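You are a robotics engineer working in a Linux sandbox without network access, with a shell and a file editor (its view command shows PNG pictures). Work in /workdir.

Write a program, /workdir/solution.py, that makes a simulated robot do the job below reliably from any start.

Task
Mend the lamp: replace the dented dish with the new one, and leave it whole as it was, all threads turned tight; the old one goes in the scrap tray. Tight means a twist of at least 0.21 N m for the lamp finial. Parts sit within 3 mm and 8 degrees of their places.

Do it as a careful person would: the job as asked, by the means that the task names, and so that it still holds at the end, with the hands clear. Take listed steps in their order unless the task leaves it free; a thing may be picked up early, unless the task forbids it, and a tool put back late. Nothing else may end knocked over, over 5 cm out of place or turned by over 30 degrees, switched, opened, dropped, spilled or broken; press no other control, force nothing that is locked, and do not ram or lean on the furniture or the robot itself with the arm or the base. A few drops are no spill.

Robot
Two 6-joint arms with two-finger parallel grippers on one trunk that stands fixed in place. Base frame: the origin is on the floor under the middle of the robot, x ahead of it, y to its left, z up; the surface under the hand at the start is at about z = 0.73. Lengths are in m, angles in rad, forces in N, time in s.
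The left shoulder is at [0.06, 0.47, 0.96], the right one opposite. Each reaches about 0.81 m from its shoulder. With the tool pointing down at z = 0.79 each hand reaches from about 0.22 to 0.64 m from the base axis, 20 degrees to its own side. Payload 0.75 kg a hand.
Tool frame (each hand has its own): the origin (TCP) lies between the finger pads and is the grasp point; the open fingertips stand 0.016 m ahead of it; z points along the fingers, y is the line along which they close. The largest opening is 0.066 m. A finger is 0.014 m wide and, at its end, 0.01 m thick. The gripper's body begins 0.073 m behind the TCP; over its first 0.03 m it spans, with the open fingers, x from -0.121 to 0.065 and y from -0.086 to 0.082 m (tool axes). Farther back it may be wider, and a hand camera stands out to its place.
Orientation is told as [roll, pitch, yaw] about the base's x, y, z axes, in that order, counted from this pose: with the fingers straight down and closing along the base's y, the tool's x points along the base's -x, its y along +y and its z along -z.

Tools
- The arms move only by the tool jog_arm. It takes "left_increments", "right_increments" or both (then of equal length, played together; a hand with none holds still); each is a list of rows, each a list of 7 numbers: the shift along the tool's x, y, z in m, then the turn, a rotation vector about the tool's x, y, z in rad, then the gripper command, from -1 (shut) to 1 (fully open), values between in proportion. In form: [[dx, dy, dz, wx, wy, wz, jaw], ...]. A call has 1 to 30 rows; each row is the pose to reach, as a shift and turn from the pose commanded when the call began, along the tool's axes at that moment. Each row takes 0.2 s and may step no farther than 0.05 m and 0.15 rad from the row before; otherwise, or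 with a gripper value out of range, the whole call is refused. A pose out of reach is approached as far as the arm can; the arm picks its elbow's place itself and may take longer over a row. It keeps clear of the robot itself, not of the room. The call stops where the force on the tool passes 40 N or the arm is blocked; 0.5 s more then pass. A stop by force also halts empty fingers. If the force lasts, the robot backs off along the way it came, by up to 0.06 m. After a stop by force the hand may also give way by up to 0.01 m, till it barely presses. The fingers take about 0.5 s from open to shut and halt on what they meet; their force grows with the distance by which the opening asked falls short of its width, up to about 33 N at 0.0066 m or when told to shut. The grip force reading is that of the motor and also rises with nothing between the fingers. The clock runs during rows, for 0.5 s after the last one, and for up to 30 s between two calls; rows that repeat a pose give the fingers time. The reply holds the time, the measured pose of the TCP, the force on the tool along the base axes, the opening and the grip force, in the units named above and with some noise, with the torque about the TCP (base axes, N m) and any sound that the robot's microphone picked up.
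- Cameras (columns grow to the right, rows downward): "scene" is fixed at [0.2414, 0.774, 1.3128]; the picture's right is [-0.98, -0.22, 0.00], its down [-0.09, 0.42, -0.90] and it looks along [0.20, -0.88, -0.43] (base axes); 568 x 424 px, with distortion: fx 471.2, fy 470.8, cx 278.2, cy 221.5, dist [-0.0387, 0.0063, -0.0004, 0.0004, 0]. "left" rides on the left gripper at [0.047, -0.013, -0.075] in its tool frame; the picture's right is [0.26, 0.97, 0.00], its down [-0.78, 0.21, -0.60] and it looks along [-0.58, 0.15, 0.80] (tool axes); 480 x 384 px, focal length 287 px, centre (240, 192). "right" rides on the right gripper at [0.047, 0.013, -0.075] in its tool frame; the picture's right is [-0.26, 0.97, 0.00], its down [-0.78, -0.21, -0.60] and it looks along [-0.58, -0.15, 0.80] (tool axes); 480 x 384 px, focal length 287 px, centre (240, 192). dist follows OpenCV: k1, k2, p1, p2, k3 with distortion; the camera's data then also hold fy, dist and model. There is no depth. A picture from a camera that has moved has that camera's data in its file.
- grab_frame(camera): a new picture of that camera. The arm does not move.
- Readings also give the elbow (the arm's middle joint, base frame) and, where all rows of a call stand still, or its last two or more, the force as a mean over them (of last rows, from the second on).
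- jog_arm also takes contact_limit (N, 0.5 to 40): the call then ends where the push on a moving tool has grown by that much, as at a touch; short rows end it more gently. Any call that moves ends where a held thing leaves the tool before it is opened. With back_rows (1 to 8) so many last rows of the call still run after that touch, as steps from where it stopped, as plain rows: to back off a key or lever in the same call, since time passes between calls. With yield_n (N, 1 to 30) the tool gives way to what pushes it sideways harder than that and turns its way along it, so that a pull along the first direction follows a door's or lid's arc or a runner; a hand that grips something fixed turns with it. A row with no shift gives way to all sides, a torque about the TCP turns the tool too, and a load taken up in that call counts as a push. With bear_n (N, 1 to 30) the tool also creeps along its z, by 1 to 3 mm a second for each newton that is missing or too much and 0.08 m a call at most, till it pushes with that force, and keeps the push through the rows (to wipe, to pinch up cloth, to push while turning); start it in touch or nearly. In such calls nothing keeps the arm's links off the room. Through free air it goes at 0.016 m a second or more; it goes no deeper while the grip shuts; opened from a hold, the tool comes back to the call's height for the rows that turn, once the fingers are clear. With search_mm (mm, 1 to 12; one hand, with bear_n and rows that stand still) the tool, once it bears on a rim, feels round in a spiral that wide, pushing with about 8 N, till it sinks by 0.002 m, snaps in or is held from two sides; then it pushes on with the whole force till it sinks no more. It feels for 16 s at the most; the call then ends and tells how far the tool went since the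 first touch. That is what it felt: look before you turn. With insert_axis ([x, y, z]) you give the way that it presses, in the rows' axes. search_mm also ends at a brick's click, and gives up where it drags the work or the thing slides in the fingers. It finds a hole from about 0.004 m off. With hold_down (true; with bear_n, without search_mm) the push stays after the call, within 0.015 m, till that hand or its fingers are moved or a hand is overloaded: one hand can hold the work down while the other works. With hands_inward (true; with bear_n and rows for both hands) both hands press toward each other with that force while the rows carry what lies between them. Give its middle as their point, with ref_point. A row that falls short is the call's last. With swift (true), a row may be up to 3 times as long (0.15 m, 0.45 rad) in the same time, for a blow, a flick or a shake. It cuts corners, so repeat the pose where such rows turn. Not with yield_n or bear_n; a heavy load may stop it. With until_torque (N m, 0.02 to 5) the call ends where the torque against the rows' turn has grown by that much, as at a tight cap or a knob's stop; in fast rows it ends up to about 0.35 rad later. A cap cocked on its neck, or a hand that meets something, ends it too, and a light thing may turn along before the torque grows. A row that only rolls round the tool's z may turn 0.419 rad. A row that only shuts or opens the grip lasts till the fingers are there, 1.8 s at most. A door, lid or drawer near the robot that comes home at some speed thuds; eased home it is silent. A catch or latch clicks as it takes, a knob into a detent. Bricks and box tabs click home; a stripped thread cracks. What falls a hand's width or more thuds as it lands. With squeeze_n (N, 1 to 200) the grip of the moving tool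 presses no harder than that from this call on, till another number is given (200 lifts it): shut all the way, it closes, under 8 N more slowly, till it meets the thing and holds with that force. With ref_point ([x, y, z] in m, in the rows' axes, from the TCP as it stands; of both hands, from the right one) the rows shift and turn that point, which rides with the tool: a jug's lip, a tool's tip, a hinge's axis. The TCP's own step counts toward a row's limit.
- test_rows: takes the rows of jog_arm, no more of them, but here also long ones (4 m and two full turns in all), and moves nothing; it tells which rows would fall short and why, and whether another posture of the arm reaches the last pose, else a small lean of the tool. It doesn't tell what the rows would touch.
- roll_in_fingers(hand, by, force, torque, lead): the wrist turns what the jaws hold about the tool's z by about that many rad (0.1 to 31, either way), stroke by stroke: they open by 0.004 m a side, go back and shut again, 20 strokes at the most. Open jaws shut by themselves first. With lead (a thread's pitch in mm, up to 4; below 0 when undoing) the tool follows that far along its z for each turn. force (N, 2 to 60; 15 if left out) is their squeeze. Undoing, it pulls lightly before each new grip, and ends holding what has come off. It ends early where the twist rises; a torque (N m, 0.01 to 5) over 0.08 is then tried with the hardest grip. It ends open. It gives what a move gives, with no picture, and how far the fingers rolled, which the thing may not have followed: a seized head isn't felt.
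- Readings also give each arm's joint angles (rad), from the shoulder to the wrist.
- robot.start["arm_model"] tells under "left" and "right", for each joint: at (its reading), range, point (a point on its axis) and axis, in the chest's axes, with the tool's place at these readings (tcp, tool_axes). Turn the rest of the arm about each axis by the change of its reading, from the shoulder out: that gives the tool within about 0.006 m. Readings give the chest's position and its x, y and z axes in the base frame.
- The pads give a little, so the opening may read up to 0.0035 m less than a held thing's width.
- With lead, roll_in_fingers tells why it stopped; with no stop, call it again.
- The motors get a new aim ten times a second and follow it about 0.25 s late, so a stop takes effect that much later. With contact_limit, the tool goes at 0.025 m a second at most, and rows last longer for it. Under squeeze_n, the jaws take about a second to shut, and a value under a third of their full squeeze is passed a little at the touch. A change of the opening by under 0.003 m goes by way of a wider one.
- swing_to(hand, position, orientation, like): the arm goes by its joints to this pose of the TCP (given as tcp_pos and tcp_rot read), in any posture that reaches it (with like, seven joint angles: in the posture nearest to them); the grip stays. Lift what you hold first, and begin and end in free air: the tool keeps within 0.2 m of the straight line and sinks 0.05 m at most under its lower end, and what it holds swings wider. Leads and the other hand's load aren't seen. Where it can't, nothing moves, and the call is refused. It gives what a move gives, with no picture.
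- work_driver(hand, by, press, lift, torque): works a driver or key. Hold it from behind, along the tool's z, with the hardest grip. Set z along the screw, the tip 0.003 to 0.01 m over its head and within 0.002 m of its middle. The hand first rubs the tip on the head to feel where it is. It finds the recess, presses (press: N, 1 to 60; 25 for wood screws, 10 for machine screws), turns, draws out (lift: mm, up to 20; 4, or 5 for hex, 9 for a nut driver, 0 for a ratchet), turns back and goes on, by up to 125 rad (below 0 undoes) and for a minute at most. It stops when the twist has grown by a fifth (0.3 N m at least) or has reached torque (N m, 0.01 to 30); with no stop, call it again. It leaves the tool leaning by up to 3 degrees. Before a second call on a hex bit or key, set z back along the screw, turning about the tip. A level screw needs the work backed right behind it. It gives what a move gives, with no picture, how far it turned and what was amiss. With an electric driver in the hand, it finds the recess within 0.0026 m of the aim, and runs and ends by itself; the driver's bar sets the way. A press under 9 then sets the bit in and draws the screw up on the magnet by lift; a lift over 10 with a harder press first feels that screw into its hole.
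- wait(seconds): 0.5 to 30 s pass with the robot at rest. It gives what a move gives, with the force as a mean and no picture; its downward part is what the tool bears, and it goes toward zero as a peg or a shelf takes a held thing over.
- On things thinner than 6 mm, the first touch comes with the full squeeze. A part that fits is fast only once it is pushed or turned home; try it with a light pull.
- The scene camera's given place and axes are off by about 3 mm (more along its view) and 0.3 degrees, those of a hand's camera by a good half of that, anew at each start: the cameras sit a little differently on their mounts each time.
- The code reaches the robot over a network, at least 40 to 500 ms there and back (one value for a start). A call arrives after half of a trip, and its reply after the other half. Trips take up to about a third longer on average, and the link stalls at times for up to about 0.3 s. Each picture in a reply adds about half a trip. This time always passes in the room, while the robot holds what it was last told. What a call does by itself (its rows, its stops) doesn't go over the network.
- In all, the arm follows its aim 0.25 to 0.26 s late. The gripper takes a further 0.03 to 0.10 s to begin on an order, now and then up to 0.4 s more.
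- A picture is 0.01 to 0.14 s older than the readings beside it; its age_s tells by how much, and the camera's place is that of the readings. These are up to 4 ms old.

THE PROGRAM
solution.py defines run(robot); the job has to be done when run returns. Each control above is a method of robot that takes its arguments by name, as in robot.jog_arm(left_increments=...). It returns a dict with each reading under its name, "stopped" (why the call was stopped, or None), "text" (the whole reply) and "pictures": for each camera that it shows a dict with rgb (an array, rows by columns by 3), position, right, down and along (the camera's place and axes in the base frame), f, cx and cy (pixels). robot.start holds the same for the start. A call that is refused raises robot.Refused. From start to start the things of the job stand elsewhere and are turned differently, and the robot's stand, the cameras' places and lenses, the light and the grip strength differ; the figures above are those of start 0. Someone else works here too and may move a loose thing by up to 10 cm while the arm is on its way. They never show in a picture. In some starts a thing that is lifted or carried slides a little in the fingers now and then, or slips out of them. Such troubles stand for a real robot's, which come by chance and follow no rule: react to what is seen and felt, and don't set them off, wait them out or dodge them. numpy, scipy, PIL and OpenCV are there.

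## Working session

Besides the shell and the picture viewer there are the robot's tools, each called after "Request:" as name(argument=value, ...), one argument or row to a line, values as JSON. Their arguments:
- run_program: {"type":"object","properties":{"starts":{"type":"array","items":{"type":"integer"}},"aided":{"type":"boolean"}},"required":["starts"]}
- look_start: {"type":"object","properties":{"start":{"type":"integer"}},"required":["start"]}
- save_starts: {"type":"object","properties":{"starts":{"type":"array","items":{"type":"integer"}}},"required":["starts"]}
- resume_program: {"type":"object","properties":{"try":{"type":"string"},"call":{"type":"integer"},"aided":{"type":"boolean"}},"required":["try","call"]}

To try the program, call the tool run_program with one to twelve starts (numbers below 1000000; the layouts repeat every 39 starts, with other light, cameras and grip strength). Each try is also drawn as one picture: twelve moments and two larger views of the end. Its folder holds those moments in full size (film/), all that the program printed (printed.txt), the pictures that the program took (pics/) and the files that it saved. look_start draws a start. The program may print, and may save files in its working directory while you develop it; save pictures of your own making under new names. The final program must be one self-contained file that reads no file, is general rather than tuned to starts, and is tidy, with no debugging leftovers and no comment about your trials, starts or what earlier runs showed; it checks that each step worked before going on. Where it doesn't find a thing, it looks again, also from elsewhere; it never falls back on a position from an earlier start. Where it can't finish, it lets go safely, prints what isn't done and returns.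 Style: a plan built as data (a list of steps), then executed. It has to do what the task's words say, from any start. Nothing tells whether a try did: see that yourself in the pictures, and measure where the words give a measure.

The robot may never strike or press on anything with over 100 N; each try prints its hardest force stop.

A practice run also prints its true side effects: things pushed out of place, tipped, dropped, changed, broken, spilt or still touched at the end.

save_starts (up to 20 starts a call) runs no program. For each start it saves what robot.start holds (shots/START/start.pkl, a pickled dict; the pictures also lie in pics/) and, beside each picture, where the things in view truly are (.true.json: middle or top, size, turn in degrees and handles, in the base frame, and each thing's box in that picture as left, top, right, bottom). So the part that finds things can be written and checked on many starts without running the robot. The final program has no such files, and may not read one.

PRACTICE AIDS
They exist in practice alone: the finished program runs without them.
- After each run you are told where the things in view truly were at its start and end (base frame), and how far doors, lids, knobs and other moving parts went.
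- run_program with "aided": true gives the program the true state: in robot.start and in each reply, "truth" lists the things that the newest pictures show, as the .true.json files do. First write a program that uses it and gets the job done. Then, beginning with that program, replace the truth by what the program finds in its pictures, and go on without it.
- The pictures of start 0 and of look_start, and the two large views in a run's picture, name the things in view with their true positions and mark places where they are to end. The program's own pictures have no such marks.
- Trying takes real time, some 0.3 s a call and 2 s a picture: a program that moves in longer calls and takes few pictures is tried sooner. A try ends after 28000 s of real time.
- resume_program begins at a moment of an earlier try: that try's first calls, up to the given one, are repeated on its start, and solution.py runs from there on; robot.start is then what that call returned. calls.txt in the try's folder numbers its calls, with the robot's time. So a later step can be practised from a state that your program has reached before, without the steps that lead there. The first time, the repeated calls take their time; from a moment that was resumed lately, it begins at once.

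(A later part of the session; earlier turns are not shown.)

Request:
run_program(
  starts=[8,22,16,1,7,19,25,26,0,5,12,35],
  aided=true,
)

```text
start 8: the program ran to its end; ended at 885 s after 496 calls; force stops 0; side effects: none; picture: runs/023_start8/film.png
truly, at the start (base frame, m): lamp foot middle [0.483, -0.105, 0.847], turned -90.0 degrees; long stem middle [0.483, -0.105, 0.818], turned -90.0 degrees; dish middle [0.366, -0.29, 0.765], turned -134.0 degrees; short stem middle [0.483, -0.105, 0.905], turned -90.0 degrees; lotus collar middle [0.483, -0.105, 0.932], turned -90.0 degrees; lamp finial middle [0.483, -0.105, 0.967], turned -90.0 degrees; dented dish middle [0.483, -0.105, 0.867], turned -90.0 degrees; scrap tray top [0.417, 0.249, 0.749], turned -90.0 degrees; red work board middle [0.402, -0.026, 0.737], turned -90.0 degrees; scrap tray middle [0.417, 0.249, 0.757], turned -90.0 degrees
truly, at the end (base frame, m): lamp foot middle [0.48, -0.091, 0.847], turned -91.0 degrees; long stem middle [0.48, -0.091, 0.818], turned -91.0 degrees; dish middle [0.367, -0.29, 0.765], turned -134.0 degrees; short stem middle [0.48, -0.091, 0.905], turned -91.0 degrees; lotus collar middle [0.48, -0.091, 0.932], turned -95.0 degrees; lamp finial middle [0.48, -0.091, 0.967], turned 5.0 degrees; dented dish middle [0.48, -0.091, 0.867], turned -91.0 degrees; scrap tray top [0.418, 0.25, 0.749], turned -90.0 degrees; red work board middle [0.403, -0.025, 0.737], turned -90.0 degrees; leaflet middle [0.726, 0.019, 0.863], turned -90.0 degrees; scrap tray middle [0.418, 0.25, 0.757], turned -90.0 degrees

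start 22: the program ran to its end; ended at 880 s after 506 calls; force stops 0; side effects: none; picture: runs/023_start22/film.png
truly, at the start (base frame, m): lamp foot middle [0.514, -0.106, 0.847], turned -146.0 degrees; long stem middle [0.514, -0.106, 0.818], turned -146.0 degrees; dish middle [0.336, -0.243, 0.765], turned 159.0 degrees; short stem middle [0.514, -0.106, 0.905], turned -146.0 degrees; lotus collar middle [0.514, -0.106, 0.932], turned -146.0 degrees; lamp finial middle [0.514, -0.106, 0.967], turned -146.0 degrees; dented dish middle [0.514, -0.106, 0.867], turned -146.0 degrees; scrap tray top [0.456, 0.234, 0.749], turned -89.0 degrees; red work board middle [0.444, -0.041, 0.737], turned -89.0 degrees; scrap tray middle [0.456, 0.234, 0.757], turned -89.0 degrees
truly, at the end (base frame, m): lamp foot middle [0.514, -0.108, 0.847], turned -117.0 degrees; long stem middle [0.514, -0.108, 0.818], turned -118.0 degrees; short stem middle [0.514, -0.108, 0.905], turned -118.0 degrees; lotus collar middle [0.514, -0.108, 0.932], turned 178.0 degrees; lamp finial middle [0.514, -0.108, 0.967], turned -22.0 degrees; dented dish middle [0.514, -0.108, 0.867], turned -118.0 degrees; scrap tray top [0.456, 0.235, 0.749], turned -89.0 degrees; red work board middle [0.445, -0.041, 0.737], turned -89.0 degrees; leaflet middle [0.774, -0.046, 0.863], turned -92.0 degrees; scrap tray middle [0.456, 0.235, 0.757], turned -89.0 degrees

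start 16: the program ran to its end; ended at 968 s after 502 calls; force stops 0; side effects: none; picture: runs/023_start16/film.png
truly, at the start (base frame, m): lamp foot middle [0.409, 0.009, 0.847], turned -107.0 degrees; long stem middle [0.409, 0.009, 0.818], turned -107.0 degrees; dish middle [0.32, -0.141, 0.765], turned -21.0 degrees; short stem middle [0.409, 0.009, 0.905], turned -107.0 degrees; lotus collar middle [0.409, 0.009, 0.932], turned -107.0 degrees; lamp finial middle [0.409, 0.009, 0.967], turned -107.0 degrees; dented dish middle [0.409, 0.009, 0.867], turned -107.0 degrees; scrap tray top [0.419, 0.208, 0.749], turned -90.0 degrees; scrap tray middle [0.419, 0.208, 0.757], turned -90.0 degrees; red work board middle [0.403, -0.067, 0.737], turned -90.0 degrees
truly, at the end (base frame, m): lamp foot middle [0.417, 0.0, 0.847], turned -91.0 degrees; dish middle [0.32, -0.141, 0.765], turned -21.0 degrees; short stem middle [0.417, 0.001, 0.905], turned -91.0 degrees; lotus collar middle [0.417, 0.001, 0.932], turned -87.0 degrees; lamp finial middle [0.417, 0.0, 0.967], turned 14.0 degrees; dented dish middle [0.417, 0.0, 0.867], turned -91.0 degrees; scrap tray top [0.42, 0.209, 0.749], turned -90.0 degrees; red work board middle [0.404, -0.066, 0.737], turned -90.0 degrees; scrap tray middle [0.42, 0.209, 0.757], turned -90.0 degrees; leaflet middle [0.73, -0.016, 0.863], turned -89.0 degrees

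start 1: the program ran to its end; ended at 876 s after 495 calls; force stops 0; side effects: none; picture: runs/023_start1/film.png
truly, at the start (base frame, m): lamp foot middle [0.412, 0.039, 0.847], turned -133.0 degrees; long stem middle [0.412, 0.039, 0.818], turned -133.0 degrees; dish middle [0.375, -0.281, 0.765], turned -132.0 degrees; short stem middle [0.412, 0.039, 0.905], turned -133.0 degrees; lotus collar middle [0.412, 0.039, 0.932], turned -133.0 degrees; lamp finial middle [0.412, 0.039, 0.967], turned -133.0 degrees; dented dish middle [0.412, 0.039, 0.867], turned -133.0 degrees; scrap tray top [0.415, 0.263, 0.749], turned -91.0 degrees; scrap tray middle [0.415, 0.263, 0.757], turned -91.0 degrees; red work board middle [0.397, -0.012, 0.737], turned -91.0 degrees
truly, at the end (base frame, m): lamp foot middle [0.402, 0.026, 0.847], turned -123.0 degrees; long stem middle [0.403, 0.025, 0.818], turned -123.0 degrees; dish middle [0.376, -0.282, 0.765], turned -132.0 degrees; short stem middle [0.403, 0.025, 0.905], turned -123.0 degrees; lotus collar middle [0.403, 0.025, 0.932], turned -133.0 degrees; lamp finial middle [0.402, 0.026, 0.967], turned -18.0 degrees; dented dish middle [0.403, 0.025, 0.867], turned -123.0 degrees; scrap tray top [0.415, 0.263, 0.749], turned -91.0 degrees; red work board middle [0.397, -0.012, 0.737], turned -91.0 degrees; scrap tray middle [0.415, 0.263, 0.757], turned -91.0 degrees; leaflet middle [0.706, -0.153, 0.863], turned -88.0 degrees

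start 7: the program ran to its end; ended at 633 s after 405 calls; force stops 0; side effects: none; picture: runs/023_start7/film.png
truly, at the start (base frame, m): lamp foot middle [0.411, -0.041, 0.847], turned -38.0 degrees; long stem middle [0.411, -0.041, 0.818], turned -38.0 degrees; dish middle [0.432, -0.223, 0.765], turned 70.0 degrees; short stem middle [0.411, -0.041, 0.905], turned -38.0 degrees; lotus collar middle [0.411, -0.041, 0.932], turned -38.0 degrees; lamp finial middle [0.411, -0.041, 0.967], turned -38.0 degrees; dented dish middle [0.411, -0.041, 0.867], turned -38.0 degrees; scrap tray top [0.417, 0.202, 0.749], turned -90.0 degrees; scrap tray middle [0.417, 0.202, 0.757], turned -90.0 degrees; red work board middle [0.4, -0.073, 0.737], turned -90.0 degrees
truly, at the end (base frame, m): lamp foot middle [0.427, -0.035, 0.847], turned -2.0 degrees; long stem middle [0.427, -0.035, 0.818], turned -6.0 degrees; dish middle [0.432, -0.223, 0.765], turned 70.0 degrees; short stem middle [0.427, -0.035, 0.905], turned -6.0 degrees; lotus collar middle [0.427, -0.035, 0.932], turned -106.0 degrees; lamp finial middle [0.427, -0.035, 0.968], turned -45.0 degrees; dented dish middle [0.427, -0.035, 0.867], turned -6.0 degrees; scrap tray top [0.417, 0.202, 0.749], turned -90.0 degrees; red work board middle [0.401, -0.072, 0.737], turned -90.0 degrees; leaflet middle [0.702, -0.059, 0.863], turned -89.0 degrees; scrap tray middle [0.417, 0.202, 0.757], turned -90.0 degrees

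start 19: the program ran to its end; ended at 401 s after 255 calls; force stops 0; side effects: ol collar is still touched; picture: runs/023_start19/film.png
truly, at the start (base frame, m): lamp foot middle [0.378, -0.021, 0.847], turned -44.0 degrees; long stem middle [0.378, -0.021, 0.818], turned -44.0 degrees; dish middle [0.334, -0.314, 0.765], turned -71.0 degrees; short stem middle [0.378, -0.021, 0.905], turned -44.0 degrees; lotus collar middle [0.378, -0.021, 0.932], turned -44.0 degrees; lamp finial middle [0.378, -0.021, 0.967], turned -44.0 degrees; dented dish middle [0.378, -0.021, 0.867], turned -44.0 degrees; scrap tray top [0.369, 0.202, 0.749], turned -91.0 degrees; red work board middle [0.35, -0.073, 0.737], turned -91.0 degrees; scrap tray middle [0.369, 0.202, 0.757], turned -91.0 degrees; leaflet middle [0.672, -0.204, 0.863], turned -89.0 degrees
truly, at the end (base frame, m): lamp foot middle [0.378, -0.025, 0.847], turned -36.0 degrees; long stem middle [0.378, -0.025, 0.818], turned -36.0 degrees; dish middle [0.334, -0.313, 0.765], turned -71.0 degrees; short stem middle [0.378, -0.025, 0.905], turned -37.0 degrees; lotus collar middle [0.378, -0.025, 0.932], turned -46.0 degrees; lamp finial middle [0.378, -0.025, 0.969], turned -93.0 degrees; dented dish middle [0.378, -0.025, 0.867], turned -36.0 degrees; scrap tray top [0.37, 0.202, 0.749], turned -91.0 degrees; red work board middle [0.35, -0.073, 0.737], turned -91.0 degrees; scrap tray middle [0.37, 0.202, 0.757], turned -91.0 degrees; leaflet middle [0.672, -0.204, 0.863], turned -89.0 degrees
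Traceback (most recent call last):
  File "solution.py", line 37, in run
    job.regrip(arm,first if sign>0 else last,way,sq);s0=state();p0=arm.tool.p
    ~~~~~~~~~~^^^^^^^^^^^^^^^^^^^^^^^^^^^^^^^^^^^^^^
  File "/workdir/dev/sol.py", line 1262, in regrip
    self.grasp(arm, 'finial', squeeze)
    ~~~~~~~~~~^^^^^^^^^^^^^^^^^^^^^^^^
  File "/workdir/dev/sol.py", line 1007, in grasp
    raise Trouble(f'the fingers shut on {width:.3f} m, not on the {part}')
sol.Trouble: the fingers shut on 0.041 m, not on the finial

start 25: the program ran to its end; ended at 463 s after 347 calls; force stops 0; side effects: none; picture: runs/023_start25/film.png
truly, at the start (base frame, m): lamp foot middle [0.342, 0.002, 0.847], turned -111.0 degrees; long stem middle [0.342, 0.002, 0.818], turned -111.0 degrees; dish middle [0.378, -0.265, 0.765], turned -48.0 degrees; short stem middle [0.342, 0.002, 0.905], turned -111.0 degrees; lotus collar middle [0.342, 0.002, 0.932], turned -111.0 degrees; lamp finial middle [0.342, 0.002, 0.967], turned -111.0 degrees; dented dish middle [0.342, 0.002, 0.867], turned -111.0 degrees; scrap tray top [0.456, 0.252, 0.749], turned -90.0 degrees; red work board middle [0.441, -0.023, 0.737], turned -90.0 degrees; scrap tray middle [0.456, 0.252, 0.757], turned -90.0 degrees
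truly, at the end (base frame, m): lamp foot middle [0.342, 0.002, 0.847], turned -102.0 degrees; long stem middle [0.342, 0.003, 0.818], turned -102.0 degrees; dish middle [0.378, -0.266, 0.765], turned -48.0 degrees; short stem middle [0.342, 0.003, 0.905], turned -102.0 degrees; lotus collar middle [0.342, 0.003, 0.932], turned -102.0 degrees; lamp finial middle [0.342, 0.002, 0.968], turned -112.0 degrees; dented dish middle [0.342, 0.003, 0.867], turned -102.0 degrees; scrap tray top [0.456, 0.251, 0.749], turned -90.0 degrees; red work board middle [0.442, -0.024, 0.737], turned -90.0 degrees; scrap tray middle [0.456, 0.251, 0.757], turned -90.0 degrees; leaflet middle [0.749, 0.01, 0.863], turned -90.0 degrees

start 26: the program ran to its end; ended at 496 s after 363 calls; force stops 0; side effects: none; picture: runs/023_start26/film.png
truly, at the start (base frame, m): lamp foot middle [0.347, -0.012, 0.847], turned -121.0 degrees; long stem middle [0.347, -0.012, 0.818], turned -121.0 degrees; dish middle [0.429, -0.298, 0.765], turned -112.0 degrees; short stem middle [0.347, -0.012, 0.905], turned -121.0 degrees; lotus collar middle [0.347, -0.012, 0.932], turned -121.0 degrees; lamp finial middle [0.347, -0.012, 0.967], turned -121.0 degrees; dented dish middle [0.347, -0.012, 0.867], turned -121.0 degrees; scrap tray top [0.461, 0.253, 0.749], turned -89.0 degrees; scrap tray middle [0.461, 0.253, 0.757], turned -89.0 degrees; red work board middle [0.451, -0.022, 0.737], turned -89.0 degrees
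truly, at the end (base frame, m): dish middle [0.43, -0.297, 0.765], turned -112.0 degrees; short stem middle [0.353, 0.0, 0.905], turned -156.0 degrees; lotus collar middle [0.353, 0.0, 0.932], turned 161.0 degrees; lamp finial middle [0.353, 0.0, 0.968], turned -133.0 degrees; dented dish middle [0.353, 0.0, 0.867], turned -156.0 degrees; scrap tray top [0.461, 0.253, 0.749], turned -89.0 degrees; red work board middle [0.451, -0.022, 0.737], turned -89.0 degrees; scrap tray middle [0.461, 0.253, 0.757], turned -89.0 degrees; leaflet middle [0.759, -0.054, 0.863], turned -89.0 degrees

start 0: the program ran to its end; ended at 566 s after 333 calls; force stops 0; side effects: none; picture: runs/023_start0/film.png
truly, at the start (base frame, m): lamp foot middle [0.403, -0.126, 0.847], turned -45.0 degrees; long stem middle [0.403, -0.126, 0.818], turned -45.0 degrees; dish middle [0.57, -0.162, 0.765], turned -94.0 degrees; short stem middle [0.403, -0.126, 0.905], turned -45.0 degrees; lotus collar middle [0.403, -0.126, 0.932], turned -45.0 degrees; lamp finial middle [0.403, -0.126, 0.967], turned -45.0 degrees; dented dish middle [0.403, -0.126, 0.867], turned -45.0 degrees; scrap tray top [0.512, 0.16, 0.749], turned -90.0 degrees; red work board middle [0.499, -0.115, 0.737], turned -90.0 degrees; scrap tray middle [0.512, 0.16, 0.757], turned -90.0 degrees
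truly, at the end (base frame, m): lamp foot middle [0.412, -0.106, 0.847], turned -61.0 degrees; long stem middle [0.412, -0.106, 0.818], turned -61.0 degrees; dish middle [0.571, -0.162, 0.765], turned -94.0 degrees; short stem middle [0.412, -0.106, 0.905], turned -61.0 degrees; lotus collar middle [0.413, -0.106, 0.932], turned -60.0 degrees; lamp finial middle [0.412, -0.106, 0.968], turned -58.0 degrees; dented dish middle [0.412, -0.106, 0.867], turned -61.0 degrees; scrap tray top [0.512, 0.161, 0.749], turned -90.0 degrees; red work board middle [0.499, -0.114, 0.737], turned -90.0 degrees; scrap tray middle [0.512, 0.161, 0.757], turned -90.0 degrees; leaflet middle [0.814, -0.133, 0.863], turned -90.0 degrees

start 5: the program ran to its end; ended at 516 s after 328 calls; force stops 0; side effects: none; picture: runs/023_start5/film.png
truly, at the start (base frame, m): lamp foot middle [0.332, -0.145, 0.847], turned -130.0 degrees; long stem middle [0.332, -0.145, 0.818], turned -130.0 degrees; dish middle [0.431, -0.344, 0.765], turned -108.0 degrees; short stem middle [0.332, -0.145, 0.905], turned -130.0 degrees; lotus collar middle [0.332, -0.145, 0.932], turned -130.0 degrees; lamp finial middle [0.332, -0.145, 0.967], turned -130.0 degrees; dented dish middle [0.332, -0.145, 0.867], turned -130.0 degrees; scrap tray top [0.406, 0.085, 0.749], turned -89.0 degrees; scrap tray middle [0.406, 0.085, 0.757], turned -89.0 degrees; red work board middle [0.395, -0.19, 0.737], turned -89.0 degrees; leaflet middle [0.707, -0.17, 0.863], turned -88.0 degrees
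truly, at the end (base frame, m): lamp foot middle [0.336, -0.143, 0.847], turned -139.0 degrees; long stem middle [0.336, -0.142, 0.818], turned -139.0 degrees; dish middle [0.432, -0.344, 0.765], turned -108.0 degrees; short stem middle [0.336, -0.142, 0.905], turned -139.0 degrees; lotus collar middle [0.336, -0.142, 0.932], turned -139.0 degrees; lamp finial middle [0.336, -0.143, 0.968], turned -143.0 degrees; dented dish middle [0.336, -0.142, 0.867], turned -139.0 degrees; scrap tray top [0.406, 0.085, 0.749], turned -89.0 degrees; red work board middle [0.395, -0.19, 0.737], turned -89.0 degrees; scrap tray middle [0.406, 0.085, 0.757], turned -89.0 degrees; leaflet middle [0.707, -0.17, 0.863], turned -88.0 degrees

start 12: the program ran to its end; ended at 528 s after 348 calls; force stops 0; side effects: none; picture: runs/023_start12/film.png
truly, at the start (base frame, m): lamp foot middle [0.452, -0.11, 0.847], turned -138.0 degrees; long stem middle [0.452, -0.11, 0.818], turned -138.0 degrees; dish middle [0.476, -0.331, 0.765], turned 8.0 degrees; short stem middle [0.452, -0.11, 0.905], turned -138.0 degrees; lotus collar middle [0.452, -0.11, 0.932], turned -138.0 degrees; lamp finial middle [0.452, -0.11, 0.967], turned -138.0 degrees; dented dish middle [0.452, -0.11, 0.867], turned -138.0 degrees; scrap tray top [0.467, 0.099, 0.749], turned -90.0 degrees; scrap tray middle [0.467, 0.099, 0.757], turned -90.0 degrees; red work board middle [0.452, -0.176, 0.737], turned -90.0 degrees
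truly, at the end (base frame, m): lamp foot middle [0.46, -0.117, 0.847], turned -143.0 degrees; long stem middle [0.46, -0.117, 0.818], turned -143.0 degrees; dish middle [0.476, -0.331, 0.765], turned 8.0 degrees; short stem middle [0.46, -0.117, 0.905], turned -143.0 degrees; lotus collar middle [0.46, -0.117, 0.932], turned -143.0 degrees; lamp finial middle [0.46, -0.117, 0.968], turned -149.0 degrees; dented dish middle [0.46, -0.117, 0.867], turned -143.0 degrees; scrap tray top [0.467, 0.099, 0.749], turned -90.0 degrees; red work board middle [0.452, -0.176, 0.737], turned -90.0 degrees; scrap tray middle [0.467, 0.099, 0.757], turned -90.0 degrees; leaflet middle [0.764, -0.121, 0.863], turned -88.0 degrees

start 35: the program ran to its end; ended at 616 s after 385 calls; force stops 0; side effects: none; picture: runs/023_start35/film.png
truly, at the start (base frame, m): lamp foot middle [0.474, -0.146, 0.847], turned -82.0 degrees; long stem middle [0.474, -0.146, 0.818], turned -82.0 degrees; dish middle [0.343, -0.329, 0.765], turned 22.0 degrees; short stem middle [0.474, -0.146, 0.905], turned -82.0 degrees; lotus collar middle [0.474, -0.146, 0.932], turned -82.0 degrees; lamp finial middle [0.474, -0.146, 0.967], turned -82.0 degrees; dented dish middle [0.474, -0.146, 0.867], turned -82.0 degrees; scrap tray top [0.462, 0.186, 0.749], turned -90.0 degrees; scrap tray middle [0.462, 0.186, 0.757], turned -90.0 degrees; red work board middle [0.448, -0.089, 0.737], turned -90.0 degrees
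truly, at the end (base frame, m): lamp foot middle [0.461, -0.146, 0.847], turned 143.0 degrees; long stem middle [0.461, -0.146, 0.818], turned 143.0 degrees; dish middle [0.343, -0.329, 0.765], turned 22.0 degrees; short stem middle [0.461, -0.146, 0.905], turned 143.0 degrees; lotus collar middle [0.461, -0.146, 0.932], turned 143.0 degrees; lamp finial middle [0.461, -0.146, 0.968], turned -105.0 degrees; dented dish middle [0.461, -0.146, 0.867], turned 143.0 degrees; scrap tray top [0.463, 0.186, 0.749], turned -90.0 degrees; red work board middle [0.448, -0.089, 0.737], turned -90.0 degrees; leaflet middle [0.75, -0.072, 0.863], turned -89.0 degrees; scrap tray middle [0.463, 0.186, 0.757], turned -90.0 degrees
```

```bash
cd /workdir; for s in 5 0 12 25; do echo == $s; grep " X " runs/023_start$s/dev.txt | grep -v walk | cut -c12-; done
```

```text
== 5
 lean 0.0 0.13672727904725257
 start [ 333. -145. -130.    0.] h -26
 step 0.04 h -21 -0.20 -0.21 -0.19 truth [ 333. -145. -130.    5.] p [ 334.6 -147.7  958.6] Fz 10.5
 step 0.04 h -13 -0.17 -0.17 -0.14 truth [ 333. -145. -129.   11.] p [ 334.8 -147.7  958.6] Fz 10.5
 step 0.04 h -6 -0.15 -0.15 -0.13 truth [ 334. -145. -129.   18.] p [ 335.3 -147.8  958.5] Fz 11.2
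 step 0.04 h 0 -0.16 -0.18 -0.17 truth [ 334. -145. -129.   25.] p [ 335.6 -147.8  958.5] Fz 12.0
 step 0.04 h 7 -0.12 -0.14 -0.17 truth [ 334. -145. -129.   32.] p [ 335.7 -147.7  958.5] Fz 12.1
 step 0.04 h 14 -0.12 -0.09 -0.09 truth [ 334. -145. -129.   39.] p [ 335.8 -147.7  958.5] Fz 11.2
 step 0.04 h 22 -0.12 -0.06 -0.08 truth [ 334. -145. -129.   46.] p [ 335.8 -147.7  958.5] Fz 10.5
 retighten [ 334. -145. -129.   46.] h 37
 step -0.04 h 31 0.09 0.10 0.03 truth [ 334. -145. -129.   39.] p [ 335.8 -148.5  959. ] Fz 10.7
 step -0.04 h 25 0.07 0.10 0.08 truth [ 334. -145. -129.   33.] p [ 335.7 -148.5  959. ] Fz 8.8
 step -0.04 h 18 0.08 0.09 0.13 truth [ 334. -145. -129.   26.] p [ 335.7 -148.3  959. ] Fz 11.7
 step -0.04 h 11 0.13 0.10 0.17 truth [ 334. -145. -129.   20.] p [ 335.6 -148.2  958.9] Fz 10.7
 step -0.04 h 4 0.10 0.08 0.13 truth [ 334. -144. -129.   13.] p [ 335.5 -148.   959. ] Fz 10.7
 step -0.04 h -3 0.20 0.15 0.18 truth [ 334. -144. -129.    6.] p [ 335.4 -147.7  958.9] Fz 10.4
 step -0.04 h -9 0.18 0.23 0.24 truth [ 334. -144. -129.    0.] p [ 335.3 -147.6  958.8] Fz 11.4
 step -0.04 h -15 0.26 0.31 0.34 truth [ 334. -144. -129.   -5.] p [ 335.2 -147.1  958.5] Fz 8.4
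 step -0.04 h -22 0.38 0.33 0.32 truth [ 334. -144. -130.   -7.] p [ 335.5 -146.6  958. ] Fz 10.0
 step -0.04 h -29 0.30 0.31 0.33 truth [ 334. -144. -130.   -7.] p [ 335.7 -146.4  957.5] Fz 10.5
 step -0.04 h -36 0.38 0.32 0.30 truth [ 334. -144. -130.   -8.] p [ 336.2 -146.5  957. ] Fz 9.6
 step -0.04 h -42 0.29 0.31 0.36 truth [ 334. -144. -130.   -9.] p [ 336.2 -146.5  956.7] Fz 9.8
 loosen [ 334. -144. -131.   -9.] h -26
 step 0.04 h -21 -0.16 -0.27 -0.28 truth [ 336. -145. -129.   -9.] p [ 337.7 -146.9  958.8] Fz 13.0
 step 0.04 h -15 -0.31 -0.32 -0.38 truth [ 336. -145. -129.   -8.] p [ 338.1 -146.7  958.5] Fz 9.8
 step 0.04 h -7 -0.36 -0.33 -0.28 truth [ 336. -145. -129.   -1.] p [ 338.1 -146.5  958.4] Fz 10.6
 step 0.04 h -0 -0.26 -0.23 -0.18 truth [ 336. -145. -129.    6.] p [ 337.9 -146.5  958.4] Fz 10.4
 step 0.04 h 7 -0.16 -0.16 -0.18 truth [ 336. -145. -129.   13.] p [ 337.9 -146.4  958.4] Fz 10.8
 step 0.04 h 14 -0.16 -0.17 -0.17 truth [ 336. -145. -129.   20.] p [ 337.8 -146.3  958.6] Fz 10.3
 step 0.04 h 21 -0.15 -0.13 -0.15 truth [ 336. -145. -129.   27.] p [ 337.8 -146.2  958.6] Fz 12.6
 step 0.04 h 28 -0.08 -0.06 -0.11 truth [ 336. -145. -129.   34.] p [ 337.7 -146.2  958.6] Fz 11.2
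== 0
 lean 0.0 0.07885131255396516
 start [ 403. -126.  -45.    0.] h -26
 step 0.04 h -20 -0.19 -0.21 -0.19 truth [ 403. -126.  -45.    5.] p [ 405.8 -125.5  960.6] Fz 11.7
 step 0.04 h -14 -0.21 -0.22 -0.15 truth [ 403. -126.  -45.   12.] p [ 406.  -125.4  960.6] Fz 10.7
 step 0.04 h -7 -0.17 -0.14 -0.18 truth [ 403. -126.  -45.   19.] p [ 406.  -125.4  960.7] Fz 10.8
 step 0.04 h 0 -0.11 -0.13 -0.14 truth [ 403. -125.  -45.   26.] p [ 406.2 -125.3  960.7] Fz 11.0
 step 0.04 h 7 -0.11 -0.13 -0.15 truth [ 404. -125.  -45.   33.] p [ 406.3 -125.4  960.6] Fz 12.8
 step 0.04 h 14 -0.13 -0.15 -0.12 truth [ 404. -125.  -45.   40.] p [ 406.4 -125.3  960.6] Fz 10.4
 step 0.04 h 21 -0.09 -0.09 -0.04 truth [ 404. -125.  -45.   47.] p [ 406.5 -125.3  960.6] Fz 10.0
 retighten [ 404. -125.  -45.   47.] h 38
 step -0.04 h 31 0.09 0.11 0.07 truth [ 404. -125.  -45.   40.] p [ 406.9 -124.5  961.7] Fz 8.9
 step -0.04 h 24 0.10 0.07 0.08 truth [ 404. -124.  -45.   34.] p [ 407.1 -124.3  961.5] Fz 11.6
 step -0.04 h 18 0.10 0.06 0.12 truth [ 404. -124.  -46.   28.] p [ 406.5 -123.2  961.4] Fz 7.7
 step -0.04 h 11 0.10 0.13 0.12 truth [ 404. -123.  -46.   21.] p [ 406.7 -123.   961.3] Fz 12.4
 step -0.04 h 4 0.16 0.14 0.14 truth [ 404. -123.  -46.   14.] p [ 406.8 -122.7  961.3] Fz 13.6
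 step -0.04 h -2 0.20 0.18 0.17 truth [ 404. -123.  -47.    9.] p [ 406.9 -122.2  961.3] Fz 8.9
 step -0.04 h -9 0.18 0.23 0.21 truth [ 404. -122.  -47.    3.] p [ 406.9 -122.   961.2] Fz 10.4
 step -0.04 h -15 0.27 0.26 0.32 truth [ 404. -122.  -48.   -2.] p [ 406.8 -121.8  961.2] Fz 10.4
 step -0.04 h -22 0.31 0.39 0.28 truth [ 404. -122.  -48.   -6.] p [ 407.2 -121.4  960.9] Fz 14.3
 step -0.04 h -29 0.38 0.29 0.34 truth [ 404. -122.  -48.   -8.] p [ 407.7 -121.2  960.5] Fz 7.8
 step -0.04 h -36 0.33 0.24 0.31 truth [ 404. -122.  -48.   -8.] p [ 408.  -121.4  959.8] Fz 7.6
 step -0.04 h -43 0.21 0.30 0.23 truth [ 404. -122.  -48.   -9.] p [ 408.2 -121.6  959.3] Fz 13.6
 loosen [ 404. -122.  -49.   -9.] h -25
 step 0.04 h -21 -0.23 -0.27 -0.27 truth [ 405. -122.  -48.   -9.] p [ 408.8 -121.7  961.5] Fz 11.9
 step 0.04 h -15 -0.37 -0.38 -0.38 truth [ 405. -122.  -48.   -6.] p [ 409.2 -121.4  961.1] Fz 12.6
 step 0.04 h -7 -0.31 -0.29 -0.25 truth [ 405. -122.  -48.    2.] p [ 409.1 -121.2  961.1] Fz 9.1
 step 0.04 h -0 -0.24 -0.25 -0.22 truth [ 405. -122.  -48.    8.] p [ 409.  -121.1  961. ] Fz 10.4
 step 0.04 h 7 -0.21 -0.23 -0.18 truth [ 405. -122.  -48.   16.] p [ 408.9 -121.   961. ] Fz 9.0
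 step 0.04 h 14 -0.18 -0.17 -0.19 truth [ 405. -122.  -48.   23.] p [ 408.8 -120.9  961. ] Fz 7.9
 step 0.04 h 21 -0.15 -0.13 -0.16 truth [ 405. -122.  -48.   30.] p [ 409.  -120.8  961.1] Fz 12.7
 step 0.04 h 28 -0.07 -0.14 -0.11 truth [ 405. -122.  -48.   36.] p [ 408.8 -120.7  961.1] Fz 6.8
== 12
 lean 0.0 0.03745638704578258
 start [ 452. -110. -138.    0.] h -25
 step 0.04 h -20 -0.19 -0.19 -0.16 truth [ 453. -110. -137.    4.] p [ 452.7 -110.7  963.1] Fz 5.3
 step 0.04 h -13 -0.17 -0.17 -0.15 truth [ 453. -110. -137.   11.] p [ 453.  -111.3  963.2] Fz 8.9
 step 0.04 h -6 -0.16 -0.16 -0.12 truth [ 454. -110. -136.   17.] p [ 453.4 -111.4  963.2] Fz 11.0
 step 0.04 h 0 -0.13 -0.16 -0.17 truth [ 454. -110. -136.   24.] p [ 453.9 -111.1  963. ] Fz 12.6
 step 0.04 h 7 -0.13 -0.13 -0.14 truth [ 454. -110. -136.   30.] p [ 454.  -111.2  963. ] Fz 12.6
 step 0.04 h 15 -0.09 -0.10 -0.07 truth [ 454. -110. -136.   38.] p [ 454.1 -111.2  962.9] Fz 10.2
 step 0.04 h 21 -0.08 -0.09 -0.09 truth [ 454. -110. -136.   44.] p [ 454.2 -111.2  963. ] Fz 3.8
 retighten [ 454. -110. -136.   45.] h 37
 step -0.04 h 31 0.09 0.07 0.09 truth [ 454. -110. -136.   38.] p [ 454.3 -111.1  961.7] Fz 11.0
 step -0.04 h 24 0.10 0.10 0.10 truth [ 454. -110. -136.   32.] p [ 454.2 -111.1  961.7] Fz 2.4
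 step -0.04 h 18 0.13 0.13 0.13 truth [ 455. -110. -136.   25.] p [ 454.3 -111.1  961.6] Fz 11.4
 step -0.04 h 11 0.14 0.18 0.14 truth [ 455. -110. -136.   18.] p [ 454.3 -111.   961.5] Fz 11.6
 step -0.04 h 4 0.14 0.16 0.17 truth [ 455. -110. -136.   12.] p [ 454.3 -110.9  961.4] Fz 11.8
 step -0.04 h -2 0.19 0.23 0.23 truth [ 455. -110. -136.    6.] p [ 454.1 -110.7  961.4] Fz 8.2
 step -0.04 h -9 0.23 0.28 0.26 truth [ 455. -110. -136.    1.] p [ 454.2 -110.6  961.1] Fz 11.4
 step -0.04 h -15 0.26 0.33 0.33 truth [ 455. -110. -136.   -4.] p [ 454.2 -110.5  961. ] Fz 8.0
 step -0.04 h -22 0.36 0.38 0.36 truth [ 455. -110. -136.   -7.] p [ 454.2 -110.4  960.7] Fz 10.2
 step -0.04 h -29 0.39 0.29 0.33 truth [ 455. -110. -136.   -9.] p [ 454.6 -110.3  960.2] Fz 12.6
 step -0.04 h -36 0.38 0.31 0.33 truth [ 455. -110. -136.   -9.] p [ 455.  -110.1  959.8] Fz 10.3
 step -0.04 h -43 0.27 0.31 0.36 truth [ 455. -110. -136.  -10.] p [ 455.3 -110.3  959.2] Fz 8.0
 loosen [ 455. -110. -136.  -10.] h -26
 step 0.04 h -21 -0.27 -0.26 -0.31 truth [ 455. -110. -136.  -10.] p [ 453.7 -110.6  962.3] Fz 1.6
 step 0.04 h -15 -0.38 -0.37 -0.36 truth [ 455. -110. -136.   -7.] p [ 454.7 -110.3  962.1] Fz 11.4
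 step 0.04 h -7 -0.35 -0.30 -0.29 truth [ 455. -110. -136.    0.] p [ 454.7 -110.3  962.1] Fz 11.6
 step 0.04 h 0 -0.24 -0.27 -0.22 truth [ 455. -110. -136.    7.] p [ 454.6 -110.4  962.1] Fz 2.2
 step 0.04 h 7 -0.20 -0.14 -0.16 truth [ 455. -110. -136.   14.] p [ 454.8 -110.4  962. ] Fz 10.3
 step 0.04 h 14 -0.14 -0.14 -0.18 truth [ 455. -110. -136.   21.] p [ 454.8 -110.5  962. ] Fz 11.0
 step 0.04 h 21 -0.10 -0.10 -0.13 truth [ 455. -110. -136.   28.] p [ 454.8 -110.8  961.9] Fz 11.9
 step 0.04 h 28 -0.12 -0.09 -0.10 truth [ 455. -109. -136.   35.] p [ 454.8 -110.8  961.9] Fz 10.7
== 25
 lean 0.0 0.017937468017679148
 start [ 342.    2. -111.    0.] h -26
 step 0.04 h -20 -0.21 -0.16 -0.15 truth [ 342.    2. -110.    4.] p [346.    3.5 960.1] Fz 13.6
 step 0.04 h -13 -0.18 -0.19 -0.14 truth [ 341.    1. -110.   11.] p [345.6   3.1 959.9] Fz 15.4
 step 0.04 h -6 -0.15 -0.13 -0.11 truth [ 341.    1. -110.   17.] p [345.5   3.1 959.9] Fz 10.4
 step 0.04 h 1 -0.10 -0.11 -0.14 truth [ 341.    1. -110.   24.] p [345.5   3.  959.8] Fz 13.5
 step 0.04 h 8 -0.12 -0.12 -0.11 truth [ 341.    1. -110.   31.] p [345.8   2.9 959.8] Fz 11.1
 step 0.04 h 15 -0.13 -0.10 -0.07 truth [ 341.    1. -110.   38.] p [345.8   2.8 959.8] Fz 11.4
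 step 0.04 h 22 -0.05 -0.08 -0.10 truth [ 341.    1. -110.   45.] p [345.9   2.7 959.8] Fz 5.4
 retighten [ 341.    1. -110.   45.] h 37
 step -0.04 h 31 0.04 0.12 0.10 truth [ 341.    1. -110.   39.] p [345.    2.8 958.6] Fz 11.5
 step -0.04 h 24 0.14 0.09 0.14 truth [ 342.    1. -110.   32.] p [345.    3.  958.5] Fz 14.7
 step -0.04 h 17 0.13 0.17 0.15 truth [ 342.    1. -110.   26.] p [345.1   3.  958.4] Fz 10.4
 step -0.04 h 11 0.14 0.18 0.16 truth [ 342.    1. -110.   19.] p [345.2   3.1 958.4] Fz 8.7
 step -0.04 h 4 0.15 0.15 0.20 truth [ 342.    1. -110.   12.] p [345.5   3.1 958.3] Fz 12.0
 step -0.04 h -3 0.18 0.19 0.22 truth [ 342.    1. -110.    6.] p [345.9   3.1 958.1] Fz 2.9
 step -0.04 h -9 0.26 0.29 0.28 truth [ 342.    1. -110.    0.] p [346.    3.2 958. ] Fz 13.2
 step -0.04 h -16 0.31 0.30 0.28 truth [ 342.    1. -110.   -3.] p [346.3   2.7 957.8] Fz 10.2
 step -0.04 h -22 0.25 0.27 0.29 truth [ 342.    1. -110.   -3.] p [346.2   2.2 957.5] Fz 3.1
 step -0.04 h -29 0.35 0.32 0.36 truth [ 342.    1. -110.   -7.] p [346.3   2.4 957.1] Fz 12.5
 step -0.04 h -36 0.36 0.34 0.34 truth [ 342.    1. -110.   -8.] p [346.1   2.3 956.5] Fz 12.3
 step -0.04 h -43 0.37 0.32 0.36 truth [ 342.    1. -110.   -9.] p [346.4   2.1 955.8] Fz 11.8
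 loosen [ 342.    1. -110.   -9.] h -26
 step 0.04 h -21 -0.33 -0.37 -0.35 truth [ 342.    0. -109.   -6.] p [345.7   2.  957.4] Fz 10.1
 step 0.04 h -14 -0.29 -0.30 -0.30 truth [ 342.    0. -109.    1.] p [345.6   1.9 957.3] Fz 12.0
 step 0.04 h -7 -0.25 -0.22 -0.18 truth [ 342.    0. -109.    8.] p [345.5   1.8 957.3] Fz 10.3
 step 0.04 h 0 -0.20 -0.13 -0.20 truth [ 342.   -1. -109.   15.] p [345.5   1.6 957.2] Fz 12.2
 step 0.04 h 8 -0.19 -0.14 -0.08 truth [ 342.   -1. -109.   22.] p [345.4   1.4 957.3] Fz 14.9
 step 0.04 h 15 -0.18 -0.11 -0.15 truth [ 342.   -1. -109.   29.] p [345.5   1.2 957.4] Fz 6.6
 step 0.04 h 22 -0.08 -0.07 -0.09 truth [ 342.   -1. -109.   36.] p [345.4   1.1 957.4] Fz 6.2
 step 0.04 h 29 -0.14 -0.11 -0.11 truth [ 342.   -1. -109.   43.] p [345.4   1.  957.3] Fz 9.3
```

```bash
cd /workdir; for s in 8 22 16 1 35 7; do echo == $s; grep " X " runs/023_start$s/dev.txt | grep -v walk | cut -c12- | sed -n '1p;10,23p'; done
```

```text
== 8
 lean 0.12 0.03498190170849513
 retighten [ 485. -105.  -88.   45.] h 37
 step -0.04 h 31 0.03 0.08 0.04 truth [ 485. -105.  -88.   39.] p [ 485.8 -105.   958.3] Fz 11.8
 step -0.04 h 24 0.09 0.05 0.08 truth [ 485. -105.  -88.   32.] p [ 485.5 -104.9  958.4] Fz 11.9
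 step -0.04 h 17 0.07 0.08 0.09 truth [ 485. -105.  -89.   26.] p [ 485.4 -104.5  958.3] Fz 11.4
 step -0.04 h 11 0.09 0.10 0.10 truth [ 485. -105.  -89.   20.] p [ 485.1 -103.9  958.8] Fz 12.3
 step -0.04 h 4 0.06 0.10 0.09 truth [ 485. -104.  -89.   13.] p [ 485.  -103.6  958.9] Fz 9.9
 step -0.04 h -3 0.16 0.08 0.21 truth [ 485. -103.  -90.    8.] p [ 484.9 -102.7  959. ] Fz 4.8
 step -0.04 h -9 0.18 0.19 0.20 truth [ 485. -102.  -91.    2.] p [ 484.9 -100.8  959. ] Fz 13.4
 step -0.04 h -16 0.24 0.31 0.24 truth [ 485. -101.  -92.   -3.] p [484.7 -99.4 959.4] Fz 10.0
 step -0.04 h -22 0.32 0.31 0.38 truth [ 485. -100.  -93.   -8.] p [484.9 -98.9 959.4] Fz 9.9
 step -0.04 h -29 0.19 0.24 0.21 truth [ 485. -100.  -93.   -8.] p [485.9 -98.1 958.8] Fz 10.7
 step -0.04 h -37 0.19 0.22 0.20 truth [ 485. -100.  -93.  -15.] p [486.1 -97.8 958.8] Fz 8.6
 step -0.04 h -43 0.21 0.19 0.21 truth [485. -99. -94. -20.] p [486.3 -97.2 958.7] Fz 12.7
 loosen [485. -99. -94. -20.] h -26
== 22
 lean 0.2 0.02650615076681384
 retighten [ 516. -107. -143.   43.] h 37
 step -0.04 h 31 -0.00 0.02 -0.02 truth [ 517. -107. -144.   38.] p [ 516.5 -109.   962. ] Fz 10.7
 step -0.04 h 24 0.06 0.02 0.06 truth [ 517. -107. -144.   31.] p [ 516.2 -108.8  962.1] Fz 10.5
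 step -0.04 h 17 0.05 0.06 0.07 truth [ 517. -107. -144.   24.] p [ 516.2 -108.4  962.2] Fz 11.3
 step -0.04 h 10 0.03 0.13 0.07 truth [ 517. -107. -144.   18.] p [ 516.  -108.   962.5] Fz 4.3
 step -0.04 h 4 0.09 0.13 0.09 truth [ 517. -106. -144.   12.] p [ 516.2 -107.5  962.9] Fz 12.5
 step -0.04 h -3 0.19 0.19 0.15 truth [ 517. -106. -144.    6.] p [ 515.9 -106.7  963. ] Fz 13.6
 step -0.04 h -10 0.25 0.27 0.25 truth [ 517. -106. -144.    0.] p [ 515.8 -106.4  963.2] Fz 8.9
 step -0.04 h -16 0.23 0.28 0.34 truth [ 517. -106. -145.   -3.] p [ 516.2 -105.9  963.3] Fz 7.5
 step -0.04 h -23 0.27 0.28 0.29 truth [ 517. -106. -145.   -5.] p [ 516.5 -105.8  962.5] Fz 9.5
 step -0.04 h -30 0.26 0.31 0.29 truth [ 517. -106. -145.   -5.] p [ 517.  -105.5  962. ] Fz 8.3
 step -0.04 h -36 0.27 0.23 0.28 truth [ 517. -106. -145.   -6.] p [ 517.1 -105.4  961.5] Fz 9.8
 step -0.04 h -43 0.36 0.30 0.40 truth [ 517. -106. -145.   -7.] p [ 517.7 -105.2  961.3] Fz 10.5
 loosen [ 517. -106. -145.   -8.] h -26
== 16
 lean 0.24000000000000002 0.030770759364264877
 retighten [ 415.    9. -102.   41.] h 37
 step -0.04 h 31 0.07 0.05 0.07 truth [ 415.    9. -102.   35.] p [412.7  11.8 965.4] Fz 9.2
 step -0.04 h 25 0.14 0.12 0.14 truth [ 415.    9. -102.   29.] p [412.5  12.3 965.8] Fz 11.6
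 step -0.04 h 18 0.09 0.08 0.10 truth [ 415.   10. -103.   23.] p [411.6  13.1 966. ] Fz 12.7
 step -0.04 h 11 0.10 0.12 0.12 truth [ 415.   10. -103.   17.] p [411.3  13.5 966.1] Fz 12.3
 step -0.04 h 4 0.09 0.15 0.18 truth [ 415.   10. -103.   11.] p [411.1  14.1 966.1] Fz 10.9
 step -0.04 h -2 0.11 0.18 0.20 truth [ 415.   10. -103.    6.] p [410.7  14.6 966.1] Fz 9.9
 step -0.04 h -9 0.15 0.19 0.22 truth [ 415.   10. -103.    0.] p [410.7  15.  965.6] Fz 7.8
 step -0.04 h -16 0.23 0.19 0.27 truth [ 415.   10. -103.   -5.] p [410.7  15.5 965.8] Fz 8.5
 step -0.04 h -22 0.32 0.33 0.29 truth [ 415.   10. -103.  -10.] p [410.9  16.  965.7] Fz 9.6
 step -0.04 h -29 0.33 0.31 0.33 truth [ 415.   10. -103.  -12.] p [411.1  16.5 964.9] Fz 8.7
 step -0.04 h -37 0.26 0.24 0.20 truth [ 415.   10. -104.  -11.] p [411.6  16.7 963.8] Fz 8.3
 step -0.04 h -43 0.18 0.24 0.29 truth [ 415.   10. -104.  -12.] p [411.8  16.9 963.2] Fz 8.8
 loosen [ 415.   11. -104.  -12.] h -26
== 1
 lean 0.12 0.04037308071843748
 retighten [ 413.   38. -132.   46.] h 37
 step -0.04 h 31 0.04 -0.01 0.02 truth [ 413.   38. -132.   39.] p [409.9  41.5 963.8] Fz 12.3
 step -0.04 h 24 -0.00 0.04 0.13 truth [ 413.   38. -132.   33.] p [410.   41.7 963.9] Fz 5.8
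 step -0.04 h 17 0.07 0.15 0.09 truth [ 413.   38. -133.   27.] p [410.5  42.  963.9] Fz 13.7
 step -0.04 h 10 0.07 0.12 0.08 truth [ 413.   38. -133.   20.] p [411.   42.5 964.1] Fz 8.2
 step -0.04 h 4 0.13 0.13 0.19 truth [ 413.   38. -133.   14.] p [411.5  42.4 964.1] Fz 9.5
 step -0.04 h -3 0.18 0.15 0.23 truth [ 414.   38. -133.    8.] p [412.   42.1 964.3] Fz 9.1
 step -0.04 h -9 0.18 0.23 0.23 truth [ 414.   38. -133.    2.] p [412.4  42.4 964.5] Fz 11.0
 step -0.04 h -16 0.26 0.25 0.27 truth [ 414.   37. -133.   -1.] p [412.9  42.  964.2] Fz 11.1
 step -0.04 h -23 0.30 0.25 0.25 truth [ 414.   37. -133.   -3.] p [413.1  41.4 963.4] Fz 10.4
 step -0.04 h -29 0.21 0.25 0.31 truth [ 414.   37. -133.   -3.] p [413.7  40.8 962.9] Fz 10.0
 step -0.04 h -36 0.32 0.27 0.33 truth [ 414.   37. -133.   -8.] p [413.8  40.7 962.7] Fz 9.0
 step -0.04 h -43 0.35 0.33 0.38 truth [ 414.   37. -134.  -11.] p [413.9  40.4 962.6] Fz 8.9
 loosen [ 414.   37. -134.  -12.] h -26
== 35
 lean 0.0 0.04888084015145733
 retighten [ 476. -145.  -81.   45.] h 37
 step -0.04 h 31 0.16 0.14 0.05 truth [ 476. -145.  -81.   39.] p [ 473.4 -145.2  965.3] Fz 3.1
 step -0.04 h 24 0.15 0.14 0.09 truth [ 476. -145.  -81.   32.] p [ 473.3 -145.1  965.2] Fz 2.4
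 step -0.04 h 18 0.15 0.14 0.14 truth [ 476. -145.  -81.   25.] p [ 473.5 -145.   965.1] Fz 12.2
 step -0.04 h 11 0.16 0.21 0.19 truth [ 476. -145.  -81.   19.] p [ 473.6 -144.9  965. ] Fz 12.9
 step -0.04 h 5 0.20 0.23 0.21 truth [ 476. -145.  -81.   12.] p [ 473.6 -144.8  965. ] Fz 9.4
 step -0.04 h -2 0.22 0.27 0.32 truth [ 476. -145.  -81.    6.] p [ 473.6 -144.3  964.9] Fz 12.1
 step -0.04 h -9 0.25 0.29 0.28 truth [ 476. -145.  -81.    0.] p [ 473.5 -144.1  964.7] Fz 4.4
 step -0.04 h -15 0.29 0.28 0.37 truth [ 476. -145.  -81.   -3.] p [ 473.9 -143.9  964.5] Fz 7.9
 step -0.04 h -22 0.36 0.30 0.37 truth [ 476. -145.  -81.   -5.] p [ 474.6 -143.6  964.2] Fz 8.8
 step -0.04 h -29 0.29 0.39 0.39 truth [ 476. -144.  -82.   -5.] p [ 475.1 -143.8  963.5] Fz 12.0
 step -0.04 h -36 0.44 0.46 0.38 truth [ 476. -144.  -82.   -8.] p [ 475.7 -143.8  963.4] Fz 13.4
 step -0.04 h -43 0.41 0.33 0.31 truth [ 476. -144.  -82.   -9.] p [ 475.5 -144.   962.2] Fz 13.4
 loosen [ 476. -145.  -83.   -9.] h -26
== 7
 lean 0.0 0.01788883124228302
 retighten [412. -40. -37.  46.] h 37
 step -0.04 h 31 0.11 0.06 0.10 truth [412. -40. -37.  40.] p [410.6 -37.2 963.5] Fz 12.5
 step -0.04 h 25 0.09 0.13 0.08 truth [412. -40. -37.  34.] p [410.7 -37.1 963.3] Fz 8.4
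 step -0.04 h 18 0.11 0.11 0.12 truth [412. -40. -37.  27.] p [410.6 -36.8 963.3] Fz 10.3
 step -0.04 h 11 0.09 0.14 0.18 truth [412. -40. -37.  20.] p [410.4 -36.6 963.2] Fz 6.7
 step -0.04 h 4 0.19 0.14 0.14 truth [412. -39. -37.  14.] p [410.3 -36.3 963.2] Fz 13.6
 step -0.04 h -2 0.17 0.18 0.22 truth [412. -39. -38.   9.] p [410.  -36.1 963.2] Fz 3.3
 step -0.04 h -9 0.21 0.24 0.27 truth [412. -39. -38.   2.] p [409.9 -35.9 963. ] Fz 5.9
 step -0.04 h -15 0.33 0.31 0.30 truth [412. -39. -38.  -3.] p [410.  -35.4 962.7] Fz 15.6
 step -0.04 h -22 0.34 0.33 0.39 truth [412. -39. -38.  -6.] p [410.4 -35.2 962.3] Fz 13.7
 step -0.04 h -29 0.26 0.35 0.28 truth [412. -39. -38.  -7.] p [410.5 -34.7 961.7] Fz 14.7
 step -0.04 h -36 0.34 0.30 0.30 truth [412. -39. -38.  -8.] p [410.3 -34.9 960.8] Fz 6.5
 step -0.04 h -43 0.27 0.31 0.34 truth [412. -39. -38.  -8.] p [410.5 -34.8 960. ] Fz 8.6
 loosen [412. -39. -38.  -8.] h -26
```

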